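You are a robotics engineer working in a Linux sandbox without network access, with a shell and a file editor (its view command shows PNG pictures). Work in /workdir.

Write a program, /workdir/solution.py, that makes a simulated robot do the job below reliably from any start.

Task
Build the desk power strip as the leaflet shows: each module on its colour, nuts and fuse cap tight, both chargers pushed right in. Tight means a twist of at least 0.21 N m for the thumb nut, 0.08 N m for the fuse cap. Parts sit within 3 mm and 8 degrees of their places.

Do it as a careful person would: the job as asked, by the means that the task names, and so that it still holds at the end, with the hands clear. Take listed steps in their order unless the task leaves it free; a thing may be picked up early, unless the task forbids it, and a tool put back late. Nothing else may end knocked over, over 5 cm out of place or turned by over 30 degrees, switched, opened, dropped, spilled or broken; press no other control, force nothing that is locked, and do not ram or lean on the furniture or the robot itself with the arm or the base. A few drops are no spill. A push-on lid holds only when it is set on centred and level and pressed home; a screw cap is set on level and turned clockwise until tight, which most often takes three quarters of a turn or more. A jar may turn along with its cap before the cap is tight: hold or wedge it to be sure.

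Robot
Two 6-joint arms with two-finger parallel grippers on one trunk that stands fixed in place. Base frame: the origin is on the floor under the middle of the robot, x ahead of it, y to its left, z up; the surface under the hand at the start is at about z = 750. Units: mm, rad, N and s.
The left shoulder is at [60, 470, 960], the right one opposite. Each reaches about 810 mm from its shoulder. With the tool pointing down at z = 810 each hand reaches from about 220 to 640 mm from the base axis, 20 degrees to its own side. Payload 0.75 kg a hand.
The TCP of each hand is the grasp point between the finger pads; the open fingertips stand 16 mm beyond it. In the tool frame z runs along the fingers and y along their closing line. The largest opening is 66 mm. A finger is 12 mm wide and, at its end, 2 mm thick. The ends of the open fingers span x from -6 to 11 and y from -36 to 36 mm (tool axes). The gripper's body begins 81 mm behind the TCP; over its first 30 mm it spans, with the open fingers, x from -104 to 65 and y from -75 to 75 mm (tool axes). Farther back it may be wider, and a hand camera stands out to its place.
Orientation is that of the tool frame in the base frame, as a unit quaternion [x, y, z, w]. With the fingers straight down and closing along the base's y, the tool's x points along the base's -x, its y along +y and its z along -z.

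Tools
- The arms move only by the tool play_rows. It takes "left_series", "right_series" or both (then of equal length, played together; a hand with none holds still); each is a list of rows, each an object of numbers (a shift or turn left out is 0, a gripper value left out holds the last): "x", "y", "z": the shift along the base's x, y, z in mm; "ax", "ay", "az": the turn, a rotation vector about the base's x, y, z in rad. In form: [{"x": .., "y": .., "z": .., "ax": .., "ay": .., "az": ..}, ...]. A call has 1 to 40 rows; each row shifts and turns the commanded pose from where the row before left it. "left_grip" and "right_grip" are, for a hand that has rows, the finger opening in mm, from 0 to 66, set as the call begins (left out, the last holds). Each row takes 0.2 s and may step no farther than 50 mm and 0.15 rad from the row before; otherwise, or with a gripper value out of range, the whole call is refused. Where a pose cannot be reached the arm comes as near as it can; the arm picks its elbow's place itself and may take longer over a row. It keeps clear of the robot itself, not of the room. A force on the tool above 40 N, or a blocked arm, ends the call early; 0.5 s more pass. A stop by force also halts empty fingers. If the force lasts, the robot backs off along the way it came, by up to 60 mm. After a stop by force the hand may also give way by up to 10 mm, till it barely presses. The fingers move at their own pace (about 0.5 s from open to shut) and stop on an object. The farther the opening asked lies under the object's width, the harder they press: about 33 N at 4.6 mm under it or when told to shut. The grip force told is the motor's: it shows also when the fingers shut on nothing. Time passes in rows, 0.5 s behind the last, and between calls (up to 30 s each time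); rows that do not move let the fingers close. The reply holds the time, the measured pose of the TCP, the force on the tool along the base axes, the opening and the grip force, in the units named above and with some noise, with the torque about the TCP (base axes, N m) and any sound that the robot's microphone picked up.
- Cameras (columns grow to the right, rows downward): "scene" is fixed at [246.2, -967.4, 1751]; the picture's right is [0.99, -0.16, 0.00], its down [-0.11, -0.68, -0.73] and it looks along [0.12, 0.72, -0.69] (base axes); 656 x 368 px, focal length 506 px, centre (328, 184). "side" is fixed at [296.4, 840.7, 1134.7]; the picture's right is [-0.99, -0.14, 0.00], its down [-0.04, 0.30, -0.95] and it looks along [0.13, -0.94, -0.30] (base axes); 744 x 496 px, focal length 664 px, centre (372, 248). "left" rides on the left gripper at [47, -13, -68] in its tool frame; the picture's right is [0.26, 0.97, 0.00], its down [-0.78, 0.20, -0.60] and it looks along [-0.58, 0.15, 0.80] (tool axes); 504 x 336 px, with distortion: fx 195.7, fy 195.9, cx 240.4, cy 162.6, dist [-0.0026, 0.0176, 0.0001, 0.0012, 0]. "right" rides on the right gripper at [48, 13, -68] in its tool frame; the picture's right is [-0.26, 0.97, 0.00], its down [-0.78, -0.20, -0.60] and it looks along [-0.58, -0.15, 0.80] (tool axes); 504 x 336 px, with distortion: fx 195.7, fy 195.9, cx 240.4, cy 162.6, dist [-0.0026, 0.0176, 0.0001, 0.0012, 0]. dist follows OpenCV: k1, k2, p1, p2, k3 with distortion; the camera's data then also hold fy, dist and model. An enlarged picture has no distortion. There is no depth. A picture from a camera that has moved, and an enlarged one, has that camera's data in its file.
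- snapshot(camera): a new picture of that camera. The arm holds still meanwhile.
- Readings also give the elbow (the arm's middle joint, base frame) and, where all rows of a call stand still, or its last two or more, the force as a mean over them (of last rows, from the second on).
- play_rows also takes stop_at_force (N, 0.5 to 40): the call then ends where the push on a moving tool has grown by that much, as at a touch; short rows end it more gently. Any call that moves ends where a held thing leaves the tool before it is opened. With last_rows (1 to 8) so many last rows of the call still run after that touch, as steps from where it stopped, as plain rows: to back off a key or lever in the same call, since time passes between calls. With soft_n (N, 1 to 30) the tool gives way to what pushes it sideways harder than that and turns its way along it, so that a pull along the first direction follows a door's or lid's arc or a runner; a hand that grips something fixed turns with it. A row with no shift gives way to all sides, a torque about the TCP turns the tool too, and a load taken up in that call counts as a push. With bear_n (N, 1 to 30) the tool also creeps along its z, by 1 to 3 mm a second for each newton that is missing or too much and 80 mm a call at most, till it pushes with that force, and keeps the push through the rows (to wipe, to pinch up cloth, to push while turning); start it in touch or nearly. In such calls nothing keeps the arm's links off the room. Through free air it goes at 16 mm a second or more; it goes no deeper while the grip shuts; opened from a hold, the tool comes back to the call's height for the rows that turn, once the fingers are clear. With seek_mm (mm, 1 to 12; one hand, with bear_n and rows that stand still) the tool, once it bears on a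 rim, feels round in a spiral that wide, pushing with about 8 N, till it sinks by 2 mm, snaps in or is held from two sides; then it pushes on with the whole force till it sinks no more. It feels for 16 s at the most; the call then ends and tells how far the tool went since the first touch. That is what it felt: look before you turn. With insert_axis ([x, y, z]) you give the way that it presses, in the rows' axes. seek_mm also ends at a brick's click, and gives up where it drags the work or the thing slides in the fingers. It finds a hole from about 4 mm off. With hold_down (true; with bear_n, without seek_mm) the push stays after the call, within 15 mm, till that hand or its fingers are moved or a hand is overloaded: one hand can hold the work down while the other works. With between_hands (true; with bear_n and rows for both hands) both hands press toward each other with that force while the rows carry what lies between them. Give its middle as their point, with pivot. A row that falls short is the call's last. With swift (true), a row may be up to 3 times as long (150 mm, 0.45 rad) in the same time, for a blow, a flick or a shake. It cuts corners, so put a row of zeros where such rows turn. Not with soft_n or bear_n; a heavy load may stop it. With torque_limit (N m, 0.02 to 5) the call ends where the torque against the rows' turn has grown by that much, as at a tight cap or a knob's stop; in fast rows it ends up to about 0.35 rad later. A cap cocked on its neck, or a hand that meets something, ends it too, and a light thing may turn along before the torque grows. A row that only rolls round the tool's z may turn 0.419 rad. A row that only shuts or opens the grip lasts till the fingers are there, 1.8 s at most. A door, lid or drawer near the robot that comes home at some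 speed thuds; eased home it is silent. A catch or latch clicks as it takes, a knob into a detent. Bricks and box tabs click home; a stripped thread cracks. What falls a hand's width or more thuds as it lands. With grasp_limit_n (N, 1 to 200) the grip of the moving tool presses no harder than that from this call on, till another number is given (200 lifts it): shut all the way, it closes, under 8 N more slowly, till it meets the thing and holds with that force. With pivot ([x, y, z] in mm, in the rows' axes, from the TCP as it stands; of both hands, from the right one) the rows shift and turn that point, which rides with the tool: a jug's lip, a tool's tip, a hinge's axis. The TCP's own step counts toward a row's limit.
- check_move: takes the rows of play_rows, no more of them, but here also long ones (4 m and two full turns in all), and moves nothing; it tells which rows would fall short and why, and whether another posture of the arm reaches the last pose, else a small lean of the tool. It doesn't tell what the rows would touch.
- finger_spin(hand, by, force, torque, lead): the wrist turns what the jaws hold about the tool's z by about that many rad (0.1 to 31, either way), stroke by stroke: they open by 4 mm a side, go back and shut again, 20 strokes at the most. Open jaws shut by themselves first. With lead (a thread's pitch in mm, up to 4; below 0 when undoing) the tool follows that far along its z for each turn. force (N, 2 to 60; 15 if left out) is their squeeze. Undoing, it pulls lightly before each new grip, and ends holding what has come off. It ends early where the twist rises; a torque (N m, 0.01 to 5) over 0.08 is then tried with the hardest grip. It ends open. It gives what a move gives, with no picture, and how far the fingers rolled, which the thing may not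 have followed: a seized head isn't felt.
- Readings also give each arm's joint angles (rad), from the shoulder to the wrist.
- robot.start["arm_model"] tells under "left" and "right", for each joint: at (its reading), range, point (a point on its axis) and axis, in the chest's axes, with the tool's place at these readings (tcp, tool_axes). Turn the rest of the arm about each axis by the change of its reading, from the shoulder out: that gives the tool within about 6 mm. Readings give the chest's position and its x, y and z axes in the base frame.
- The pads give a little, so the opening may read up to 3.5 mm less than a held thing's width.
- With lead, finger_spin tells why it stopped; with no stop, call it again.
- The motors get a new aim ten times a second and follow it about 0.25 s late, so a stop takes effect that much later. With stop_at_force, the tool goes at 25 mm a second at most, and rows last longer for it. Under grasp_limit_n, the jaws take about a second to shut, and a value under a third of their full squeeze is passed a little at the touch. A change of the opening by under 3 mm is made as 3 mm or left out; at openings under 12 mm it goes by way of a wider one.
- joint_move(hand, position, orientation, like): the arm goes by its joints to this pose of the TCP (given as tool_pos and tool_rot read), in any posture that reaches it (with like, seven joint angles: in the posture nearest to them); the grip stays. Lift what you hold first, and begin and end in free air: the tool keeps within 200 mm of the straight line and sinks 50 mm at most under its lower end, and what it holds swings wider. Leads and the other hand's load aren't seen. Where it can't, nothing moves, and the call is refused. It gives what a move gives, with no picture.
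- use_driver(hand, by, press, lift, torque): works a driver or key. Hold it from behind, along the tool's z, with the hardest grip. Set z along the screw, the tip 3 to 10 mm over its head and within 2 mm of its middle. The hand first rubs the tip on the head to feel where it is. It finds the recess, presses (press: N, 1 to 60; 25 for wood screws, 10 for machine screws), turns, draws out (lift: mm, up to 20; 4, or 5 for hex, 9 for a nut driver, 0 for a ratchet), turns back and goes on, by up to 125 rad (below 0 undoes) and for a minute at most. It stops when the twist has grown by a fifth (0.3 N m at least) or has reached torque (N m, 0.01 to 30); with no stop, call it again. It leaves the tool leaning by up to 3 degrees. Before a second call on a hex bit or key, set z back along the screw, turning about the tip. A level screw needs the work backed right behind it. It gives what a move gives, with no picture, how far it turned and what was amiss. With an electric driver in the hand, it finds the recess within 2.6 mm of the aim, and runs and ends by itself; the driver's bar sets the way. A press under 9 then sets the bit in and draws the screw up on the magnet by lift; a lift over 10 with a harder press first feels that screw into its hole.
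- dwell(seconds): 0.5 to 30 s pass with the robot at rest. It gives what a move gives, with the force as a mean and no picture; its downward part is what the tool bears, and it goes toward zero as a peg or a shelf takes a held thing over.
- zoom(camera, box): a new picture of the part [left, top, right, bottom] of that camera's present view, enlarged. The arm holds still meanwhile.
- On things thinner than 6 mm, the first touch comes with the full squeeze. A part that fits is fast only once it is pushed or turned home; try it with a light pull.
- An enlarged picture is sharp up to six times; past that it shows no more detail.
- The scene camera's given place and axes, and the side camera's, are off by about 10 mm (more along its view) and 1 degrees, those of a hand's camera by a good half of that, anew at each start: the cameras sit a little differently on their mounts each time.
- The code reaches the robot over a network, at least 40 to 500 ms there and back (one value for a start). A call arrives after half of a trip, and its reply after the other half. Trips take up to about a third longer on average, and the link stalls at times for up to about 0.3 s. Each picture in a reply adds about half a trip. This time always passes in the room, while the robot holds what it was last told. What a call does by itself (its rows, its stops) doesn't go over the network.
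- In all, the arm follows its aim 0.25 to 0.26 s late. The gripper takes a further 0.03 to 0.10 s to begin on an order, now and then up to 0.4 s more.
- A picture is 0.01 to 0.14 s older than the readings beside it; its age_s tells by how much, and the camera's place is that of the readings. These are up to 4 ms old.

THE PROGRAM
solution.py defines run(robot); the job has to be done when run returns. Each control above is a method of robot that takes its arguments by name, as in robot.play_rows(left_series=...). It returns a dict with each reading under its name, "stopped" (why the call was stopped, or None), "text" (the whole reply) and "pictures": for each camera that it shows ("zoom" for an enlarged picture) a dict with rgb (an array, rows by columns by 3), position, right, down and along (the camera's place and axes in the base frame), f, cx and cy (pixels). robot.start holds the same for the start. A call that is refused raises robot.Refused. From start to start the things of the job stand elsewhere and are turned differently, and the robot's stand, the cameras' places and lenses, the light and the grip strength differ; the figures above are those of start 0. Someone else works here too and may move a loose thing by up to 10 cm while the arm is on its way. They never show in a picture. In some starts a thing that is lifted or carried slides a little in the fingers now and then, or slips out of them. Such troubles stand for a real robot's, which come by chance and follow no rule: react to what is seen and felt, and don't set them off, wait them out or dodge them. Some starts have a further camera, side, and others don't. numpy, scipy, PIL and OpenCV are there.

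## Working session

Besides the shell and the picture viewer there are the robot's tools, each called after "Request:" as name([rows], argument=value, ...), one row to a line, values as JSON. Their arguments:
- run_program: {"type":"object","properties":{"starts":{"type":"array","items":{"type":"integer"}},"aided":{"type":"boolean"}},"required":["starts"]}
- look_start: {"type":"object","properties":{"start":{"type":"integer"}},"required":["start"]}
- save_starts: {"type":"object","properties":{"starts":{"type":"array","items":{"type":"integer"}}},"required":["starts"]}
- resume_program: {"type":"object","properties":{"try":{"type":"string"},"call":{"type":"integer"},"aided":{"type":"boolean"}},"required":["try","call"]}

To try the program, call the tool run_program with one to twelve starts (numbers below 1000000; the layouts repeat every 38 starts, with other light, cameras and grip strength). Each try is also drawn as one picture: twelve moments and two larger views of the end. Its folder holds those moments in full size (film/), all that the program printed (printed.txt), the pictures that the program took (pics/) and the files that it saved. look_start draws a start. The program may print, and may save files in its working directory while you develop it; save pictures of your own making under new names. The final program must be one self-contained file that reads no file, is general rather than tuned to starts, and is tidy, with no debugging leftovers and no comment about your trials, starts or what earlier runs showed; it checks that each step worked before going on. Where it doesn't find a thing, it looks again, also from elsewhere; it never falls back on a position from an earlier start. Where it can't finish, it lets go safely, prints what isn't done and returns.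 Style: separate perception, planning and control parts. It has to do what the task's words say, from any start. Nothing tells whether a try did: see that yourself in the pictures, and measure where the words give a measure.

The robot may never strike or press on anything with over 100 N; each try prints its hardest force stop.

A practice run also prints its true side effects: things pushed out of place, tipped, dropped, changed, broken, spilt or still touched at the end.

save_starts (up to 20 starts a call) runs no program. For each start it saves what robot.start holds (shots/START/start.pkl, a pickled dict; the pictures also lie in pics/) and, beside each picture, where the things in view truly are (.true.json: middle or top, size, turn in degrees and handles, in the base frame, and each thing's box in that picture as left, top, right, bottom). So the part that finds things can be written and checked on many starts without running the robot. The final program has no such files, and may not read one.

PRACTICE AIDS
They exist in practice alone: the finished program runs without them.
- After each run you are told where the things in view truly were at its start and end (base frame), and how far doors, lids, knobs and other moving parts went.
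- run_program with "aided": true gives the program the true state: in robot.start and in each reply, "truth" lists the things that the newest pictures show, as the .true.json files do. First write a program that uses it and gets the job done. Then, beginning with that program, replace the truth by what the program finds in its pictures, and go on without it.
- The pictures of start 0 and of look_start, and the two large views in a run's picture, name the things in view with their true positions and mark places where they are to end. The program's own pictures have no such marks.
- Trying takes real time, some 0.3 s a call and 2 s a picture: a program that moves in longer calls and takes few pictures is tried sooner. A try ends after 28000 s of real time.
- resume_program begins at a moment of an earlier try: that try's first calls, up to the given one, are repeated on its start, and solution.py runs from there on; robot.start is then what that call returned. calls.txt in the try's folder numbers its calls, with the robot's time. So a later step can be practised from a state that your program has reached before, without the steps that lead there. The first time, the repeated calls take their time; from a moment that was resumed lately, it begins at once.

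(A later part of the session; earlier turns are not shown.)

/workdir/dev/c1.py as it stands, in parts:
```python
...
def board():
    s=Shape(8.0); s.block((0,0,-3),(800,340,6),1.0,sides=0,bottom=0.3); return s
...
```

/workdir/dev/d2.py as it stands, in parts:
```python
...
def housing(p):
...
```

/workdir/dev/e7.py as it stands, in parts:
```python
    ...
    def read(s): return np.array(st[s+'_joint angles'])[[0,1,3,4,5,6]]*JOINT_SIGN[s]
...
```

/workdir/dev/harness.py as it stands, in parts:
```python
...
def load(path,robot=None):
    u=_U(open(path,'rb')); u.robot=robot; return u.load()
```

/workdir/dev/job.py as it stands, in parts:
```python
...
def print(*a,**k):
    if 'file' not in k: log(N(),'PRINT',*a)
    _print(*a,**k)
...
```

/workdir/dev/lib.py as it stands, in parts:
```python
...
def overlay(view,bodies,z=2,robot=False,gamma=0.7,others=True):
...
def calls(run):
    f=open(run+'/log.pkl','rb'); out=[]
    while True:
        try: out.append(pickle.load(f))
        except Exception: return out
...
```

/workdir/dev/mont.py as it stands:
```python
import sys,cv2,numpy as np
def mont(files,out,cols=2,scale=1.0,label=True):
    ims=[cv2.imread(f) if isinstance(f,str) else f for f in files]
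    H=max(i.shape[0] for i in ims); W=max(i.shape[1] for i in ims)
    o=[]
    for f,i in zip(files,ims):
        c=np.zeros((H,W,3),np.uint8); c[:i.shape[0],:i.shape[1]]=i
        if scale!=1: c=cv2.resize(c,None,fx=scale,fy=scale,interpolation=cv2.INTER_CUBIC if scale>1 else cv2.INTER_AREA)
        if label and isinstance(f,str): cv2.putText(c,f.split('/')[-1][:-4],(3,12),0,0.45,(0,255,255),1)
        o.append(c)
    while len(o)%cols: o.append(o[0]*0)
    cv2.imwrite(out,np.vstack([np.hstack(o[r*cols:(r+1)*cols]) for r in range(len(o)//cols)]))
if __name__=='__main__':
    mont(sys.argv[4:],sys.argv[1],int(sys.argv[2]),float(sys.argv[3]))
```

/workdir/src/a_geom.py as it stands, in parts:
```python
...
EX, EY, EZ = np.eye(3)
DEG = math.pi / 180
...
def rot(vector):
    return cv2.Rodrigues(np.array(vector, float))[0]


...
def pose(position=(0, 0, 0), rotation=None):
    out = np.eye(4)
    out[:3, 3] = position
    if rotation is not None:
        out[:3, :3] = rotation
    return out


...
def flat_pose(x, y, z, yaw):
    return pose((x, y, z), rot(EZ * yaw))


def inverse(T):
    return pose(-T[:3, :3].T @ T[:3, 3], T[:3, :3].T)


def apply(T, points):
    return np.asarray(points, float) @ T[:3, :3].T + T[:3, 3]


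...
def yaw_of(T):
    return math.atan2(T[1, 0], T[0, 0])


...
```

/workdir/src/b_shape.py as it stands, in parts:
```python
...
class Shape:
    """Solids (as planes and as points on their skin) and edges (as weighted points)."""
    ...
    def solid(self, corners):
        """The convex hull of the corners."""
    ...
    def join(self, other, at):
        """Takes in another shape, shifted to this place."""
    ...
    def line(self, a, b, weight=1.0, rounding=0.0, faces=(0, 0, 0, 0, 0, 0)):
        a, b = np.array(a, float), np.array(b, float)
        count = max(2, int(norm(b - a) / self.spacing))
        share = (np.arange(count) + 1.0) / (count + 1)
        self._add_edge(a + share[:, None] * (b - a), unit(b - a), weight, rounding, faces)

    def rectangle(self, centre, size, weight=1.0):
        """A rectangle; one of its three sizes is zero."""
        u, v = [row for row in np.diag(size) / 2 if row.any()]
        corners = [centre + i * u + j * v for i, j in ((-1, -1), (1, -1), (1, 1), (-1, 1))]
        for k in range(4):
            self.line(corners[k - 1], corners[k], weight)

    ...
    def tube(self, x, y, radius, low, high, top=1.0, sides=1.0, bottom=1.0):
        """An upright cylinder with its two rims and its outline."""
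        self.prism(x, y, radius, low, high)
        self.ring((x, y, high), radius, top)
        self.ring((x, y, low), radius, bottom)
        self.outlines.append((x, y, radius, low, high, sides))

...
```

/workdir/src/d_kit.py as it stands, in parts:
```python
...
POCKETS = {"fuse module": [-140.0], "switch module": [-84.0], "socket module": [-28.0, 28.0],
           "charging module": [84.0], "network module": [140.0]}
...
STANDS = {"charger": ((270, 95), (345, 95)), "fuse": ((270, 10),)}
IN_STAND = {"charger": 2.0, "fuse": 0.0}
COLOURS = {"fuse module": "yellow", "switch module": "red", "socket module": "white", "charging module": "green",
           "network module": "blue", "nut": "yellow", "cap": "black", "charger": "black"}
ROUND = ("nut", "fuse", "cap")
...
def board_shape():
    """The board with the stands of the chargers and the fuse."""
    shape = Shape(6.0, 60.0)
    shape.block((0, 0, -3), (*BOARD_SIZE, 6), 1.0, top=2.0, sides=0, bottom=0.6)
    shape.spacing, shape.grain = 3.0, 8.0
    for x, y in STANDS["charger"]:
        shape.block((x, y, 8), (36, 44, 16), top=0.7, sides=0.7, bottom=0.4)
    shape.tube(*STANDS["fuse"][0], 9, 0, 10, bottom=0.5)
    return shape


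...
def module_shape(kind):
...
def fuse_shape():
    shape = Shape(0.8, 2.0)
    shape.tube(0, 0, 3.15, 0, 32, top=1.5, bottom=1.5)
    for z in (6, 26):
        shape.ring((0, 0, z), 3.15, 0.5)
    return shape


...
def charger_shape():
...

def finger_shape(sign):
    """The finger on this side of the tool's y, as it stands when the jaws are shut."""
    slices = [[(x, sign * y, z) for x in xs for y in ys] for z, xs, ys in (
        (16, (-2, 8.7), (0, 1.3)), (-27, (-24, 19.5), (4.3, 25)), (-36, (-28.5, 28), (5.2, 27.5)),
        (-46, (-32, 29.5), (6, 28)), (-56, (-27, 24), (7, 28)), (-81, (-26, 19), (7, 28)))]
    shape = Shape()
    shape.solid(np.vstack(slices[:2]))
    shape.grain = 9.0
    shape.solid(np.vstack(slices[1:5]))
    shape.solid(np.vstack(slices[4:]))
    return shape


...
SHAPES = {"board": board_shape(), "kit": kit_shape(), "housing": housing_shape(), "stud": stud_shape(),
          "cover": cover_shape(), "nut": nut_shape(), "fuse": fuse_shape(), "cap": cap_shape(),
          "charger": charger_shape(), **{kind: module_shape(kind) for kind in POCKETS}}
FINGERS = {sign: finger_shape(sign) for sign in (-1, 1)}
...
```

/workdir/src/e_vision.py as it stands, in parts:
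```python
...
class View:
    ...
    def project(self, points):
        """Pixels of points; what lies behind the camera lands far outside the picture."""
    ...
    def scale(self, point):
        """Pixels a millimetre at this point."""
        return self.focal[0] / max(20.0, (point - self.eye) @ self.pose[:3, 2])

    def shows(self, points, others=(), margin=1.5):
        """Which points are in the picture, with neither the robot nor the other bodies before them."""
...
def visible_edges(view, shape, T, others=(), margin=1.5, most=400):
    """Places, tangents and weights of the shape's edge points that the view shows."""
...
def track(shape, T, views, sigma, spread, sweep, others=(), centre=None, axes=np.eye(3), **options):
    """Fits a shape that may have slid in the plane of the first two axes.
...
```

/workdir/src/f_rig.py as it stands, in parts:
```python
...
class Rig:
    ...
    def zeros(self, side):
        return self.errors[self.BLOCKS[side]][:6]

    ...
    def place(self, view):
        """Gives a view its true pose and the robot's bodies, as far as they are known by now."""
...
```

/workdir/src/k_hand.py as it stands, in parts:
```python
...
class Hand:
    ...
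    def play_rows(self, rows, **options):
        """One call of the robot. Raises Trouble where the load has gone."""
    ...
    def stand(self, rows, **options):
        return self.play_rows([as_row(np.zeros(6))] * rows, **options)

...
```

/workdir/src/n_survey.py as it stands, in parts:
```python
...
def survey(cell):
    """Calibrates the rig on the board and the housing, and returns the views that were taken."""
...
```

View /tmp/m.jpg

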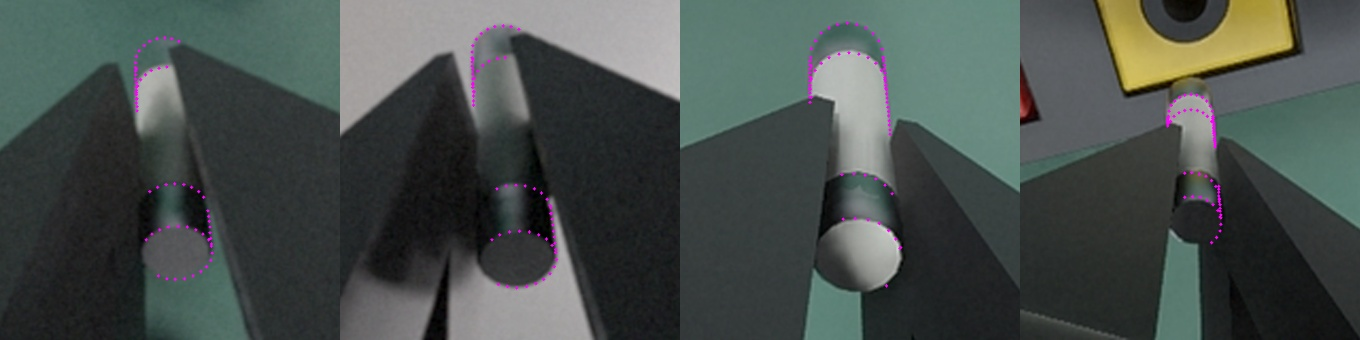

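```bash
cd /workdir; cat > dev/t26.py <<'EOF'
exec(open('/workdir/dev/lib.py').read())
names=collections.Counter()
for i in range(38):
    th=[]
    for f in sorted(glob.glob(f'/workdir/shots/{i}/pics/*.true.json')): th+=json.load(open(f))['things']
    names.update({t['name'] for t in th})
    h=[t for t in th if 'housing' in t['name']][0]
    B=flat_pose(*h['centre'][:2],756,(h['yaw']%180-180)*DEG)@pose((0,-35,0))
    if i<12:
        seen=set()
        for t in th:
            if any(k in t['name'] for k in('leaflet','bottle')) and t['name'] not in seen:
                seen.add(t['name']); print(i,t['name'],apply(inverse(B),t['centre']).round(0),t['size'],round(t['yaw']-h['yaw']),t.get('tilt'),t.get('foot_top_z'))
print(names)
EOF
python3 dev/t26.py; grep -n "charging" runs/029_start5/dev.txt | cut -c1-190 | head -30; ls runs/029_start5/pics | sed -n 20,30p
```

```text
2 leaflet [ -4. 326. 127.] [420.0, 193.0, 265.0] 9 0 [750.0, 1015.0]
3 leaflet [-21. 319. 127.] [420.0, 193.0, 265.0] -6 0 [750.0, 1015.0]
4 leaflet [-34. 316. 127.] [420.0, 193.0, 265.0] 3 0 [750.0, 1015.0]
5 leaflet [-23. 335. 127.] [420.0, 193.0, 265.0] -9 0 [750.0, 1015.0]
Counter({'network module': 38, 'charging module': 38, 'fuse module': 38, 'strip housing': 38, 'cover frame': 38, 'thumb nut': 38, 'green parts board': 38, 'phone charger': 38, 'switch module': 38, 'socket module': 38, 'fuse cap': 38, 'fuse': 33, 'leaflet': 11, 'cloth': 2, 'spray head': 1, 'paper ball': 1})
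3:41   found 11 of 11 [('charger', 0.84, [367, 167, 12], 88), ('fuse module', 0.83, [-276, 34, 24], 0), ('charger', 0.83, [270, 94, 29], 1), ('socket module', 0.83, [-71, -30, 18], 0), ('nut
146:215 INSPECT charging module
147:220   inspect charging module True score 0.78 [-308.  174.   18.] tilt 14
148:220 PLAN charging module 13.0 [-307  174   18] pick:l6/w35 lay:l20/w35 pick:r0/w38 seat:r0/w38
149:223   sight_loose charging module l d [ 14.5 -14.1  -0.8   4.4  -5.1  -7.2] sup 0.17 266
150:223 PRINT Trying again: the charging module is not where it was.
180:297 INSPECT charging module
181:303   inspect charging module True score 0.01 [-318.  189.    8.] tilt 5
182:303   inspect charging module False score 0.03 [-312.  181.   17.] tilt 113
183:303 SEARCH charging module
184:307   found 1 of 1 [('charging module', 0.84, [-282, 223, 0], 167)]
185:307 INSPECT charging module
186:311   inspect charging module True score 0.79 [-283.  223.   13.] tilt 0
187:311 PLAN charging module 13.0 [-282  222   11] None
198:336 PLAN charging module 13.0 [-282  222   11] None
226:363 PLAN charging module 13.0 [-282  222   11] None
227:363 PLAN charging module 6.0 [-282  222   11] None
228:363 PRINT Trying again: the hands find no way to take the charging module to its seat.
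229:366 INSPECT charging module
230:371   inspect charging module True score 0.80 [-283.  223.   13.] tilt 0
231:371 PLAN charging module 13.0 [-282  223   11] None
232:371 PLAN charging module 6.0 [-282  223   11] None
233:371 PRINT Trying again: the hands find no way to take the charging module to its seat.
234:373 PRINT Giving up: the charging module could not be fitted.
235:376 PRINT Not done: cover, nut, nut, fuse, cap, charger, charger, charging module.
017_right.png
019_right.json
019_right.png
022_right.json
022_right.png
025_right.json
025_right.png
029_left.json
029_left.png
031_left.json
031_left.png
```

```bash
cd /workdir; ls runs/029_start5/pics | head -70 | grep png | tr '\n' ' '; python3 dev/mont.py /tmp/m.jpg 2 1.0 shots/5/pics/000_scene.png shots/3/pics/000_scene.png runs/029_start5/pics/*scene*.png shots/4/pics/000_side.png shots/2/pics/000_scene.png 2>&1 | tail -1
```

```text
000_left.png 000_right.png 000_scene.png 000_side.png 004_right.png 006_right.png 009_right.png 011_right.png 014_right.png 017_right.png 019_right.png 022_right.png 025_right.png 029_left.png 031_left.png 034_left.png 036_left.png 039_left.png 042_left.png 044_left.png 047_left.png 050_left.png 052_zoom.png 053_zoom.png 057_zoom.png 059_zoom.png 067_zoom.png 069_zoom.png 072_zoom.png 074_zoom.png 085_zoom.png 089_zoom.png 094_zoom.png 097_zoom.png 103_zoom.png 
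```

```bash
cd /workdir; python3 dev/mont.py /tmp/m.jpg 3 0.8 shots/5/pics/000_scene.png shots/3/pics/000_scene.png runs/029_start5/pics/{052_zoom,053_zoom,017_right,042_left,019_right,044_left,050_left}.png 2>&1 | tail -1
```

```text
(no output)
```

View /tmp/m.jpg

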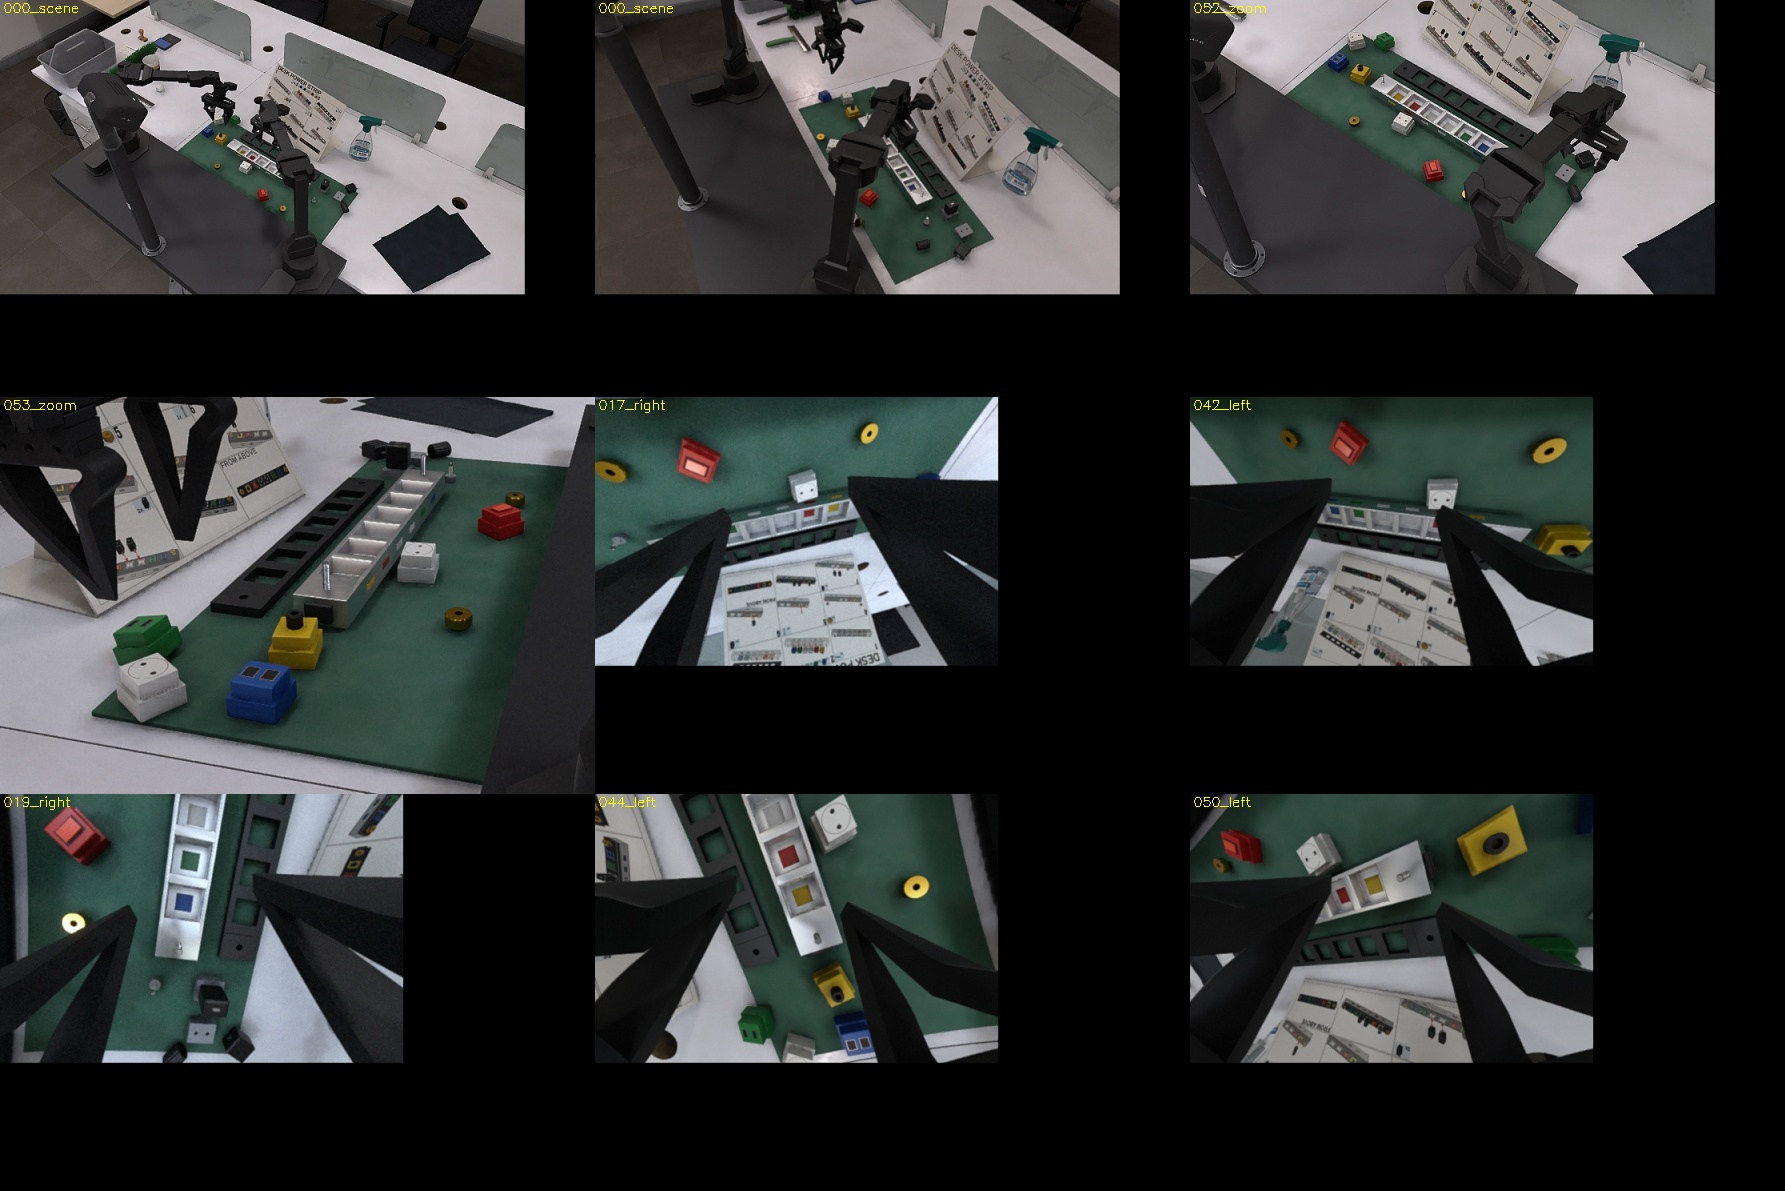

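```bash
cd /workdir; cat > dev/t26.py <<'EOF'
exec(open('/workdir/dev/lib.py').read())
print(glob.glob('runs/016_start5/*.pkl'),glob.glob('runs/028_start3/*.pkl'))
EOF
python3 dev/t26.py; cat dev/t22.py | head -20; cat dev/t14.py | head -30
```

```text
['runs/016_start5/survey.pkl', 'runs/016_start5/log.pkl'] ['runs/028_start3/survey.pkl', 'runs/028_start3/log.pkl']
exec(open('/workdir/dev/lib.py').read())
for i in map(int,sys.argv[1:]):
    cell,views,_=load(glob.glob(f'/workdir/runs/0[12][68]_start{i}/survey.pkl')[0])
    for v in views: cell.rig.place(v)
    cell.housing.seat=cell.board.seat=None
    t=time.time(); take_stock(cell,views); print(i,time.time()-t,cell.pockets==POCKETS,[(p.kind,p.pose is None) for p in cell.parts if not p.sure])
    t=time.time(); part,step=next_move(cell,[p for p in cell.parts if p.kind in POCKETS and p.sure]); print(part.kind,step.action,step.side,time.time()-t)
    H=cell.housing.pose
    for x in (-195,195):
        nut=Part('nut',H@pose((x,0,54.7))); t=time.time(); s=best_stroke(nut,cell.room()+cell.things()); print(s.side,180-tilt_of(s.grasp.tool)/DEG,s.first,s.last,time.time()-t)
        o=OTHER[s.side]; t=time.time(); T=pressing_pose(o,[apply(H,(b,0,46)) for b in (-112,-56,0,56,112) if abs(b-x)>240],cell.room()+cell.things()); print(' press',None if T is None else (apply(inverse(H),apply(T,FINGERTIP)),180-tilt_of(T)/DEG),time.time()-t)
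        t=time.time(); p=apply(H,(x,0,70)); T=vantage(o,cell.rig.mount(o),p,all_round(28),CLOSE,cell.room()+cell.things()+[(UNEXPLORED,cell.board.pose)],cell.things()); print(' wit',None if T is None else apply(T,cell.rig.mount(o)[:3,3])-p,time.time()-t)
exec(open('/workdir/dev/lib.py').read())
KINDS={'cover frame':'cover','thumb nut':'nut','phone charger':'charger','fuse cap':'cap'}
WANT=[k for k in POCKETS for _ in POCKETS[k]]+['nut','nut','cap','charger','charger']
for i in map(int,sys.argv[1:]):
    cell,views,n=load(glob.glob(f'/workdir/runs/0[12][68]_start{i}/survey.pkl')[0])
    t=time.time(); B=cell.board.pose; others=[cell.housing.body]
    c=track(SHAPES['cover'],B@pose(ON_BOARD['cover']),best_views(views,apply(B,(0,130,10)),[],5),(4,4,.5,.002,.002,.02),20,.06,others)
    others.append((SHAPES['cover'],c.pose))
    found=find_parts(WANT,views,B,others); t=time.time()-t
    th=things(i); h=[t for t in th if t['name']=='strip housing'][0]; D=cell.housing.pose@inverse(flat_pose(*h['centre'][:2],756,yaw_of(cell.housing.pose))@pose((3.5,0,0)))
    out=[]
    for s in found:
        m=apply(s.pose,SHAPES[s.kind].centre); tt=min([t for t in th if KINDS.get(t['name'],t['name'])==s.kind],key=lambda t:norm(apply(D,t['centre'])-m))
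        e=norm(apply(D,tt['centre'])-m); fl=laid_flat(s.kind,s.pose,B) is not None
        out.append('%s %.2f'%(s.kind[:4]+('M' if 'module' in s.kind else ''),s.score)+(' e%.0f'%e if e>5 else '')+('' if fl else ' t%.0f/%d'%(tilt_of(s.pose)/DEG,tt['tilt'])))
    print(i,'%.0fs'%t,len(found),'cover %.2f'%c.support,'|',', '.join(out),flush=True)
    save(f'/tmp/found{i}',[tuple(s) for s in found]+[(c.support,'cover',c.pose)])
```

```bash
cd /workdir; cat > dev/t26.py <<'EOF'
exec(open('/workdir/dev/lib.py').read())
ims=[]
for i in (5,3,2):
    cell,views,_=load(glob.glob(f'/workdir/runs/0[12][68]_start{i}/survey.pkl')[0])
    for v in views: cell.rig.place(v)
    th=[]
    for f in sorted(glob.glob(f'/workdir/shots/{i}/pics/*.true.json')): th+=json.load(open(f))['things']
    t=[t for t in th if t['name']=='leaflet'][0]; print(t, yaw_of(cell.board.pose)/DEG)
    Lf=flat_pose(*t['centre'][:2],750,t['yaw']*DEG)
    a=28*DEG; S=Lf@pose((0,-96.5,0),rot(EX*(90*DEG-a)))
    xs,ys=np.arange(-240,240,1.),np.arange(320,-30,-1.)
    P=apply(S,np.stack(np.meshgrid(xs,ys,[0.]),-1).reshape(-1,3))
    sc=[v.shows(P[::97]).mean()*min(v.scale(apply(S,(0,150,0))),1) for v in views]
    for k in np.argsort(sc)[::-1][:3]:
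        v=views[k]; px=v.project(P).reshape(len(ys),len(xs),2).astype(np.float32)
        im=cv2.remap(v.rgb[...,::-1],px[...,0],px[...,1],cv2.INTER_LINEAR); cv2.rectangle(im,(30,320-297),(450,320),(255,0,255),1)
        cv2.putText(im,'%d %s'%(i,v.camera),(2,12),0,.5,(0,255,255)); ims.append(im)
cv2.imwrite('/tmp/m.jpg',np.vstack([np.hstack(ims[k:k+3]) for k in (0,3,6)]))
EOF
python3 dev/t26.py
```

```text
{'name': 'leaflet', 'centre': [692.0, -53.0, 883.0], 'size': [420.0, 193.0, 265.0], 'yaw': -99.0, 'tilt': 0, 'foot_top_z': [750.0, 1015.0], 'box': [-50, 188, 225, 354]} -90.35020411594935
{'name': 'leaflet', 'centre': [724.0, -36.0, 883.0], 'size': [420.0, 193.0, 265.0], 'yaw': -96.0, 'tilt': 0, 'foot_top_z': [750.0, 1015.0], 'box': [-50, 179, 213, 354]} -89.69339152492647
{'name': 'leaflet', 'centre': [740.0, -66.0, 883.0], 'size': [420.0, 193.0, 265.0], 'yaw': -80.0, 'tilt': 0, 'foot_top_z': [750.0, 1015.0], 'box': [-50, 174, 194, 354]} -89.69819606236514
```

View /tmp/m.jpg

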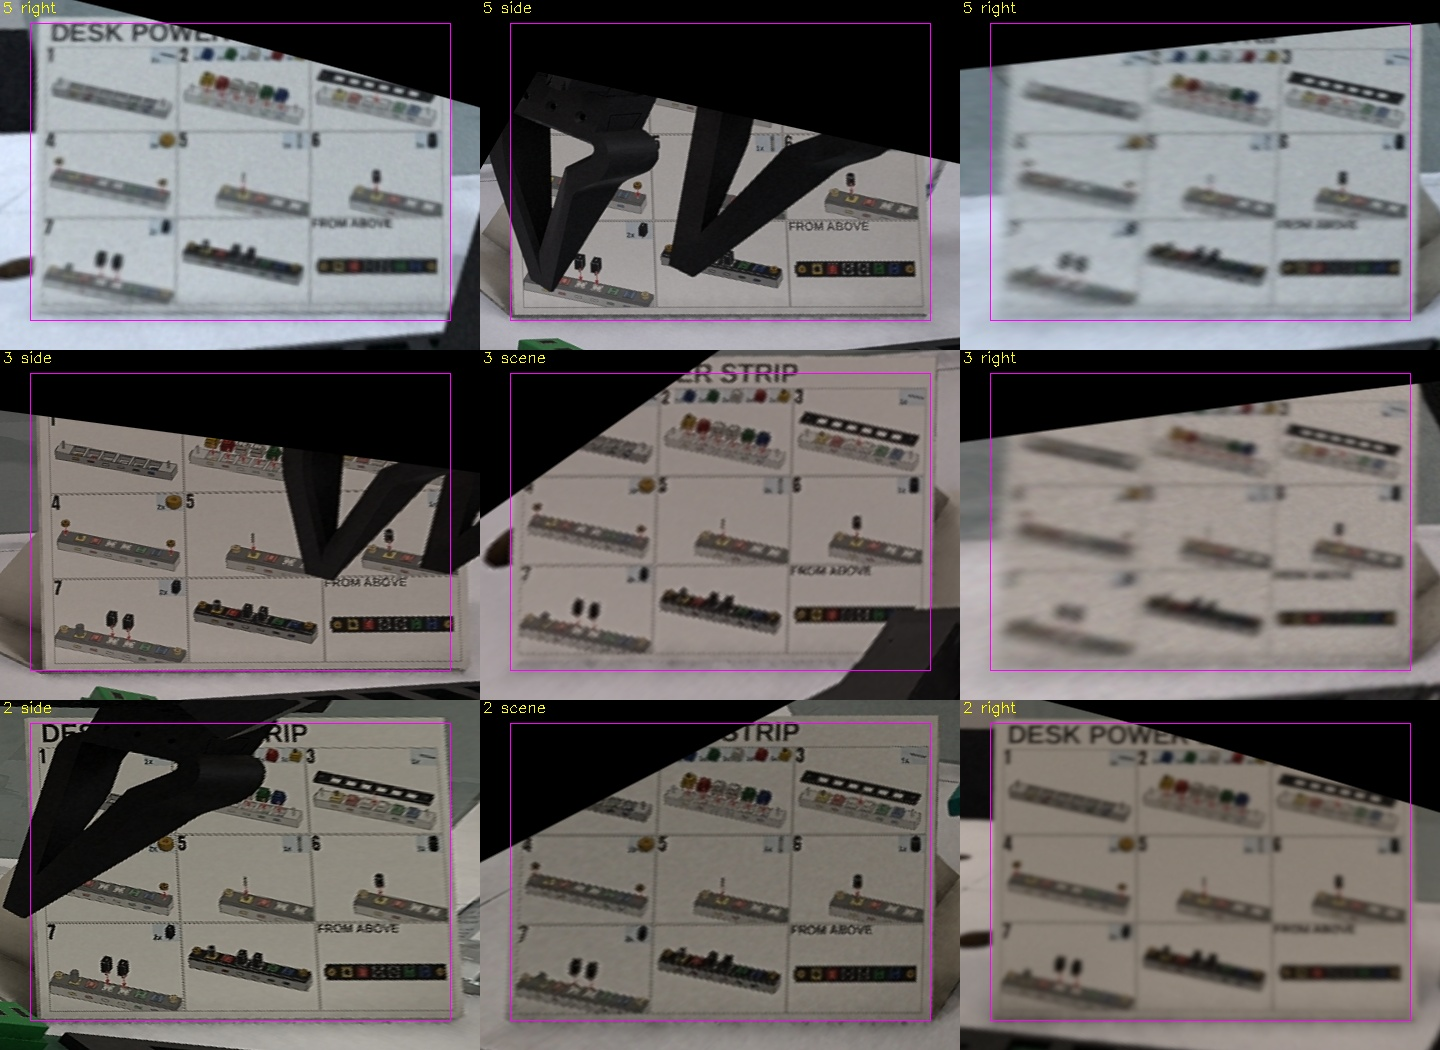

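```bash
cd /workdir; cat > dev/sub.py <<'EOF'
def sub(path,a,b,count=1):
    path='/workdir/src/'+path if '/' not in path else path
    s=open(path).read(); assert a in s,(path,a); assert count!=1 or s.count(a)==1,('ambiguous',path,a); open(path,'w').write(s.replace(a,b))
def subdef(path,start,end,new):
    """replaces from the text start up to (not including) the text end"""
    path='/workdir/src/'+path
    s=open(path).read(); i=s.index(start); j=s.index(end,i+1) if end else len(s); open(path,'w').write(s[:i]+new+s[j:])
EOF
python3 - <<'EOF'
exec(open('/workdir/dev/sub.py').read())
sub('d_kit.py','''def finger_shape(sign):''','''def stood_fuse_shape():
    """The fuse together with its stand."""
    shape = Shape(1.2)
    shape.tube(0, 0, *FUSE_STAND, bottom=0.5)
    shape.join(fuse_shape(), np.zeros(3))
    return shape


def leaflet_shape():
    """The leaflet on its stand, about the middle of its lower edge, with its panels and their boldest drawings."""
    def on_sheet(across, up):
        return np.array([across, up * math.sin(30 * DEG), up * math.cos(30 * DEG)])

    shape = Shape(8.0, 4000.0)
    shape.solid([on_sheet(x, up) + y * EY for x in (-216, 216) for up, y in ((0, 0), (312, 0), (312, 45), (0, 200))])
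    for x in (-210, 210):
        shape.line(on_sheet(x, 5), on_sheet(x, 302))
    for x in (-67, 67):
        shape.line(on_sheet(x, 15), on_sheet(x, 270), 0.3)
    for up in (100, 185, 270):
        shape.line(on_sheet(-200, up), on_sheet(200, up), 0.3)
    for a, b in (((74, 50), (194, 50)), ((-58, 66), (58, 45)), ((-190, 142), (-72, 124)), ((-190, 226), (-72, 208))):
        for edge in (-7, 7):
            shape.line(on_sheet(a[0], a[1] + edge), on_sheet(b[0], b[1] + edge), 2.0)
    return shape


def finger_shape(sign):''')
sub('d_kit.py','shape.tube(*STANDS["fuse"][0], 9, 0, 10, bottom=0.5)','shape.tube(*STANDS["fuse"][0], *FUSE_STAND, bottom=0.5)')
sub('d_kit.py','''IN_STAND = {"charger": 2.0, "fuse": 0.0}
''','''IN_STAND = {"charger": 2.0, "fuse": 0.0}
FUSE_STAND = (9.0, 0.0, 10.0)
''')
sub('d_kit.py','''"charger": charger_shape(), **{kind: module_shape(kind) for kind in POCKETS}}''','''"charger": charger_shape(), "stood fuse": stood_fuse_shape(), "leaflet": leaflet_shape(),
          **{kind: module_shape(kind) for kind in POCKETS}}''')
EOF
cat > dev/t26.py <<'EOF'
exec(open('/workdir/dev/lib.py').read())
ims=[]
for i in (5,3,2,1,12,16,37,17,19,20,27,29,31,36):
    cell,views,_=load(glob.glob(f'/workdir/runs/0[12][68]_start{i}/survey.pkl')[0])
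    for v in views: cell.rig.place(v)
    B=cell.board.pose; sh=SHAPES['leaflet']; T=B@pose((-50,225,-6)); t0=time.time()
    cnt=[len(visible_edges(v,sh,T)[0]) for v in views]; V=[views[k] for k in np.argsort(cnt)[::-1][:5]]
    f=track(sh,T,V,(8,8,1,.003,.003,.03),70,.22,[cell.housing.body],np.array([0,40,70]),jitter=4e-3)
    R=inverse(B)@f.pose; print(i,[v.camera[0] for v in V],'%.2f'%f.support,f.count,apply(R,(0,96.5,0)).round(0),'%.0f'%(yaw_of(R)/DEG),'%.1fs'%(time.time()-t0))
    v=V[0]; ims.append(cv2.resize(overlay(v,[(sh,f.pose)],z=1),(400,260)))
ims+=[0*ims[0]]*2
cv2.imwrite('/tmp/m.jpg',np.vstack([np.hstack(ims[k:k+4]) for k in (0,4,8,12)]))
EOF
export OMP_NUM_THREADS=1; python3 dev/t26.py
```

```text
5 ['r', 'r', 's', 'l', 'l'] 0.67 1501 [-28. 335.  -5.] -9 0.6s
3 ['r', 's', 'r', 's', 'r'] 0.60 1484 [-19. 314.  -6.] -6 0.6s
2 ['r', 'r', 's', 'l', 's'] 0.66 1646 [ -8. 324.  -6.] 10 0.7s
1 ['l', 'r', 's', 'l', 'r'] 0.62 1540 [-59. 332.  -5.] 2 0.6s
12 ['s', 'l', 'r', 'l', 'r'] 0.63 1578 [-63. 335.  -4.] 3 0.6s
16 ['s', 'l', 'l', 'r', 'r'] 0.60 1602 [-30. 330.  -4.] -2 0.6s
37 ['s', 'r', 'r', 's', 'l'] 0.65 1703 [-60. 337.  -5.] -3 0.6s
17 ['s', 'r', 'r', 'l', 'l'] 0.71 1569 [-50. 325.  -5.] 1 0.6s
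19 ['s', 'r', 'r', 's', 'l'] 0.65 1641 [-41. 340.  -5.] -5 0.6s
20 ['r', 's', 'r', 'l', 'l'] 0.67 1661 [-48. 312.  -5.] -4 0.6s
27 ['s', 'l', 'r', 's', 'r'] 0.67 1546 [-21. 318.  -6.] 3 0.6s
29 ['r', 's', 'r', 'l', 'l'] 0.72 1409 [-82. 318.  -4.] 3 0.5s
31 ['r', 'r', 's', 'l', 'l'] 0.70 1506 [-20. 344.  -5.] -1 0.6s
36 ['r', 'r', 'l', 's', 'l'] 0.65 1740 [-30. 318.  -6.] 5 0.6s
```

```bash
cd /workdir; grep -h STOP runs/029_start*/dev.txt | cut -c1-200 | head -12; awk '$1>=426 && $1<=533' runs/029_start12/dev.txt | grep -v sight_ | cut -c1-200; cat > dev/t27.py <<'EOF'
exec(open('/workdir/dev/lib.py').read())
L=calls('runs/029_start12')
for e in L:
    if e.get('stopped') and 'torque' in e['stopped']: print(e['n'],e['text'][:900]); break
EOF
python3 dev/t27.py
```

```text
101   STOP left stopped in row 4 (left hand): it sank and bears again, or is held from two sides; the commanded pose is now th []
416   STOP right stopped in row 16 (right hand): the torque grew by the amount asked; the commanded pose is now the measured on []
439   STOP right stopped in row 5 (right hand): the torque grew by the amount asked; the commanded pose is now the measured one []
562   STOP left stopped in row 3 (left hand): the torque grew by the amount asked; the commanded pose is now the measured one []
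441   STOP left stopped in row 4 (left hand): it sank and bears again, or is held from two sides; the commanded pose is now th []
512   STOP left stopped in row 4 (left hand): the torque grew by the amount asked; the commanded pose is now the measured one []
630   STOP right stopped in row 15 (right hand): the torque grew by the amount asked; the commanded pose is now the measured on []
65   STOP left stopped in row 4 (left hand): it sank and bears again, or is held from two sides; the commanded pose is now th []
115   STOP right stopped in row 4 (right hand): it sank and bears again, or is held from two sides; the commanded pose is now t []
209   STOP left stopped in row 4 (left hand): it sank and bears again, or is held from two sides; the commanded pose is now th []
426 PLAN nut 13.0 [-157 -148   51] seat:l1/w28
428   witness [   4. -216.   81.]
430   go 0.0 at [  0.7   0.9 100.3] [ 0.7 -0.1  0.4] off 1.2 Fz -0.4
431   go 80.0 at [-0.1  0.2 80.1] [0.1 0.2 0. ] off 0.2 Fz 3.3
433   go 0.0 at [ 0.4 -0.5 78.1] [-0.7 -0.3 -0.1] off 0.6 Fz 3.3
434   go 73.0 at [ 0.1 -0.8 73.1] [-0.4  0.1  0.2] off 0.8 Fz 3.1
436   go 0.0 at [ 0.  -0.7 72.9] [-2.  -0.4 -0.2] off 0.7 Fz 3.1
437   go 69.0 at [ 0.2  0.5 67.4] [-0.  -0.1 -0.1] off 0.5 Fz -4.2
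438   go 66.5 at [ 0.2 -0.6 67.1] [0.1 0.  0.2] off 0.6 Fz -4.0
439   go 62.0 at [ 1.2 -0.1 62.9] [ 0.2 -0.2 -0.5] off 1.2 Fz 4.5
440   go 57.0 at [ 1.3  0.1 62.6] [ 0.2 -0.3 -0.5] off 1.3 Fz 12.9
441   STOP left stopped in row 4 (left hand): it sank and bears again, or is held from two sides; the commanded pose is now th []
441   go -1.0 at [-0.3 -0.2 52. ] [ 0.8 -0.6  0.4] off 0.4 Fz 0.4
442   go 52.2 at [-0.4 -0.3 52.1] [-0.2  0.   0.4] off 0.5 Fz 4.3
444   go 0.0 at [-0.1 -0.2 53.3] [ 0.4 -0.3  0.4] off 0.2 Fz 4.3
448 SCREW nut left lean 0 5.4 rad
454   hold [111.7   1.3  47.8] lean 0 [3.1, 2.7, 11.5]
462   turned 5.40 z 54.7 tool off [-0.7  0.4 -2.  -0.1  0.3  0. ] open 26.8 twist 0.07
469   turned 5.40 z 53.7 tool off [ 0.7  0.6  1.6 -0.4 -0.1 -0. ] open 26.5 twist 0.07
476   turned 5.41 z 52.6 tool off [ 1.2  0.6  1.  -0.2 -0.3 -0. ] open 25.0 twist 0.01
484   turned 5.40 z 50.7 tool off [ 1.5  0.4 -0.5  0.5 -0.1  0. ] open 25.0 twist -0.00
491   turned 5.41 z 49.6 tool off [ 1.5  0.6  0.9 -0.1 -0.  -0. ] open 25.5 twist 0.07
498   turned 5.40 z 48.5 tool off [ 0.3  0.4 -0.8  0.7 -0.1  0. ] open 26.0 twist 0.02
506   turned 5.40 z 46.6 tool off [-0.1 -0.3  0.3  0.1 -0.   0. ] open 26.5 twist 0.11
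512   STOP left stopped in row 4 (left hand): the torque grew by the amount asked; the commanded pose is now the measured one []
512   turned 0.15 z 46.6 tool off [-0.3 -0.1 -1.3  0.   0.1  0. ] open 26.8 twist -0.11
529   cinch True [0.14, 0.2, 0.17, 0.2, 0.19, 0.23, 0.27, 0.22, 0.25, 0.26, 0.23, 0.28, 0.28, 0.25, 0.26, 0.26]
533 PLAN nut 13.0 [ 66 -23   8] pick:r10/w28 seat:r10/w28
512 time_s: 1051.2
left_tool_pos: [450.3, 241.5, 822.4]
left_tool_rot: [0.867, -0.498, -0.019, -0.011]
left_ft_force: [1.1, 0.4, -0.1]
left_wrist_torque: [-0.08, 0.24, -0.11]
left_opening: 26.8
left_grip_force: 32.9
left_joint angles: [0.539, 0.55, 0.0, 1.593, -0.024, 1.035, 2.651]
left_elbow: [238.1, 364.1, 1185.0]
right_tool_pos: [447.9, -68.4, 815.9]
right_tool_rot: [-0.361, 0.932, -0.008, 0.007]
right_ft_force: [0.2, -0.3, 10.3]
right_still pressing with: 9
right_wrist_torque: [-0.2, 0.23, -0.04]
right_opening: 0.0
right_grip_force: 22.6
right_joint angles: [0.81, 0.888, 0.0, 0.979, -0.019, 1.269, 0.075]
right_elbow: [246.0, -273.9, 1103.0]
left joints allow a turn about the tool's z of: [5.585, -0.349]
chest position: [0.0, -0.1, 959.9]
chest axes: [[1.0, 0.0, 0.0001], [0.0, 1.0, 0.0], [-0.0001, 0.0, 1.0]]
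stopped in row 4 (left hand): the torque grew by the amount asked; the commanded 
```

```bash
cd /workdir; cat > solution.py <<'EOF'
import numpy as np
from scipy.spatial.transform import Rotation
def run(robot):
    Z={'x':0}
    def show(tag,r):
        p=robot.snapshot(camera='left'); t=[t for t in p.get('truth',[]) if 'nut' in t['name'] and t['centre'][2]>800]
        R=Rotation.from_quat(r['left_tool_rot']).as_matrix()
        print(tag,'tool %.1f'%np.degrees(np.arctan2(R[1,0],R[0,0])),'tz',r['left_wrist_torque'][2],'open',r['left_opening'],r['left_grip_force'],[(u['yaw'],u['centre'][2]) for u in t],(r['stopped'] or '')[:18],[l for l in r['text'].split('\n') if 'heard' in l])
    show('start',robot.play_rows(left_series=[Z]))
    for k in range(6): show('small',robot.play_rows(left_series=[{'az':-0.04},Z,Z]))
    for lim in (0.2,0.27,0.35,0.45,0.6):
        robot.play_rows(left_series=[Z,Z],left_grip=38); robot.play_rows(left_series=[Z,Z,Z],left_grip=0)
        show('lim %.2f'%lim,robot.play_rows(left_series=[{'az':-0.1}]*5,torque_limit=lim))
    robot.play_rows(left_series=[Z,Z],left_grip=38); robot.play_rows(left_series=[Z,Z,Z],left_grip=0,grasp_limit_n=24)
    for lim in (0.2,0.27,0.35): show('weak lim %.2f'%lim,robot.play_rows(left_series=[{'az':-0.1}]*5,torque_limit=lim))
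    robot.play_rows(left_series=[Z,Z],left_grip=38,grasp_limit_n=200); robot.play_rows(left_series=[Z,Z,Z],left_grip=0)
    for k in range(8): show('undo',robot.play_rows(left_series=[{'az':0.04},Z,Z]))
EOF
```

```text
(no output)
```

Request:
resume_program(try="029_start12", call=512, aided=true)

```text
start 12: the program ran to its end; ended at 1123 s after 60 calls; force stops 0; side effects: pr frame is still touched; pr nut0 is still touched; picture: runs/030_start12/film.png
truly, at the start (base frame, mm): strip housing middle [444.0, 45.0, 788.0], turned -91.0 degrees; fuse module middle [436.0, 319.0, 780.0], turned -45.0 degrees; switch module middle [256.0, -2.0, 774.0], turned -40.0 degrees; socket module middle [493.0, 408.0, 773.0], turned 141.0 degrees; socket module middle [248.0, 130.0, 773.0], turned 123.0 degrees; charging module middle [526.0, 305.0, 773.0], turned 43.0 degrees; network module middle [419.0, 448.0, 772.0], turned -20.0 degrees; cover frame middle [538.0, 39.0, 762.0], turned -91.0 degrees; fuse middle [412.0, -228.0, 772.0], turned -91.0 degrees; thumb nut middle [263.0, 203.0, 764.0], turned 120.0 degrees; phone charger middle [497.0, -230.0, 785.0], turned -91.0 degrees; thumb nut middle [384.0, -24.0, 764.0], turned -91.0 degrees; phone charger middle [495.0, -305.0, 785.0], turned -91.0 degrees; fuse cap middle [409.0, -320.0, 769.0], turned 129.0 degrees; green parts board middle [408.0, 42.0, 761.0], turned -91.0 degrees
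truly, at the end (base frame, mm): strip housing middle [446.0, 46.0, 788.0], turned -91.0 degrees; fuse module middle [449.0, 183.0, 794.0], turned -91.0 degrees; switch module middle [448.0, 126.0, 788.0], turned -91.0 degrees; socket module middle [445.0, 14.0, 787.0], turned 88.0 degrees; socket module middle [446.0, 70.0, 787.0], turned 88.0 degrees; charging module middle [444.0, -41.0, 787.0], turned -91.0 degrees; network module middle [442.0, -97.0, 787.0], turned -92.0 degrees; cover frame middle [446.0, 43.0, 796.0], turned -92.0 degrees; fuse middle [413.0, -227.0, 772.0], turned -91.0 degrees; thumb nut middle [450.0, 237.0, 810.0], turned 35.0 degrees; phone charger middle [498.0, -229.0, 785.0], turned -91.0 degrees; thumb nut middle [385.0, -24.0, 764.0], turned -91.0 degrees; phone charger middle [496.0, -304.0, 785.0], turned -91.0 degrees; fuse cap middle [413.0, -316.0, 769.0], turned 59.0 degrees; green parts board middle [410.0, 43.0, 761.0], turned -91.0 degrees; leaflet middle [744.0, 99.0, 883.0], turned -88.0 degrees
truly, parts that move: spray trigger turns from 0 (shut) to 19 (open) degrees: -0 at the start, -0 to -0 on the way, -0 at the end
start tool -59.2 tz -0.05 open 26.8 33.1 [(119.0, 810.0)]  []
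small tool -59.9 tz 0.2 open 26.8 33.1 [(118.0, 810.0)]  []
small tool -62.0 tz 0.24 open 26.8 33.6 [(116.0, 810.0)]  []
small tool -64.3 tz 0.22 open 26.8 32.6 [(114.0, 810.0)]  []
small tool -66.3 tz 0.25 open 26.8 32.6 [(112.0, 810.0)]  []
small tool -68.9 tz 0.27 open 26.8 33.2 [(109.0, 810.0)]  []
small tool -71.1 tz 0.22 open 26.8 33.0 [(107.0, 810.0)]  []
lim 0.20 tool -100.7 tz 0.03 open 26.3 32.9 [(92.0, 810.0)]  []
lim 0.27 tool -127.1 tz 0.34 open 25.2 32.7 [(80.0, 810.0)]  []
lim 0.35 tool -145.5 tz 0.0 open 25.2 33.0 [(64.0, 810.0)] stopped in row 4 ( []
lim 0.45 tool -168.9 tz -0.08 open 25.5 33.2 [(53.0, 810.0)] stopped in row 5 ( []
lim 0.60 tool 168.4 tz 0.7 open 25.5 33.0 [(30.0, 810.0)]  []
weak lim 0.20 tool 158.8 tz -0.37 open 25.7 20.2 [(30.0, 810.0)] stopped in row 3 ( []
weak lim 0.27 tool 139.0 tz -0.11 open 24.2 19.1 [(30.0, 810.0)] stopped in row 5 ( []
weak lim 0.35 tool 135.8 tz -0.37 open 21.8 16.9 [(30.0, 810.0)] stopped in row 3 ( []
undo tool 138.5 tz -0.24 open 20.3 33.1 [(32.0, 810.0)]  []
undo tool 140.5 tz -0.35 open 20.0 33.4 [(33.0, 810.0)]  []
undo tool 144.2 tz -0.06 open 18.2 33.1 [(34.0, 810.0)]  []
undo tool 146.4 tz -0.08 open 14.8 33.0 [(34.0, 810.0)]  []
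undo tool 148.4 tz -0.1 open 14.0 32.8 [(34.0, 810.0)]  []
undo tool 150.7 tz -0.15 open 13.5 33.0 [(34.0, 810.0)]  []
undo tool 153.0 tz -0.17 open 12.7 33.0 [(34.0, 810.0)]  []
undo tool 155.2 tz -0.14 open 12.2 33.1 [(35.0, 810.0)]  []
```

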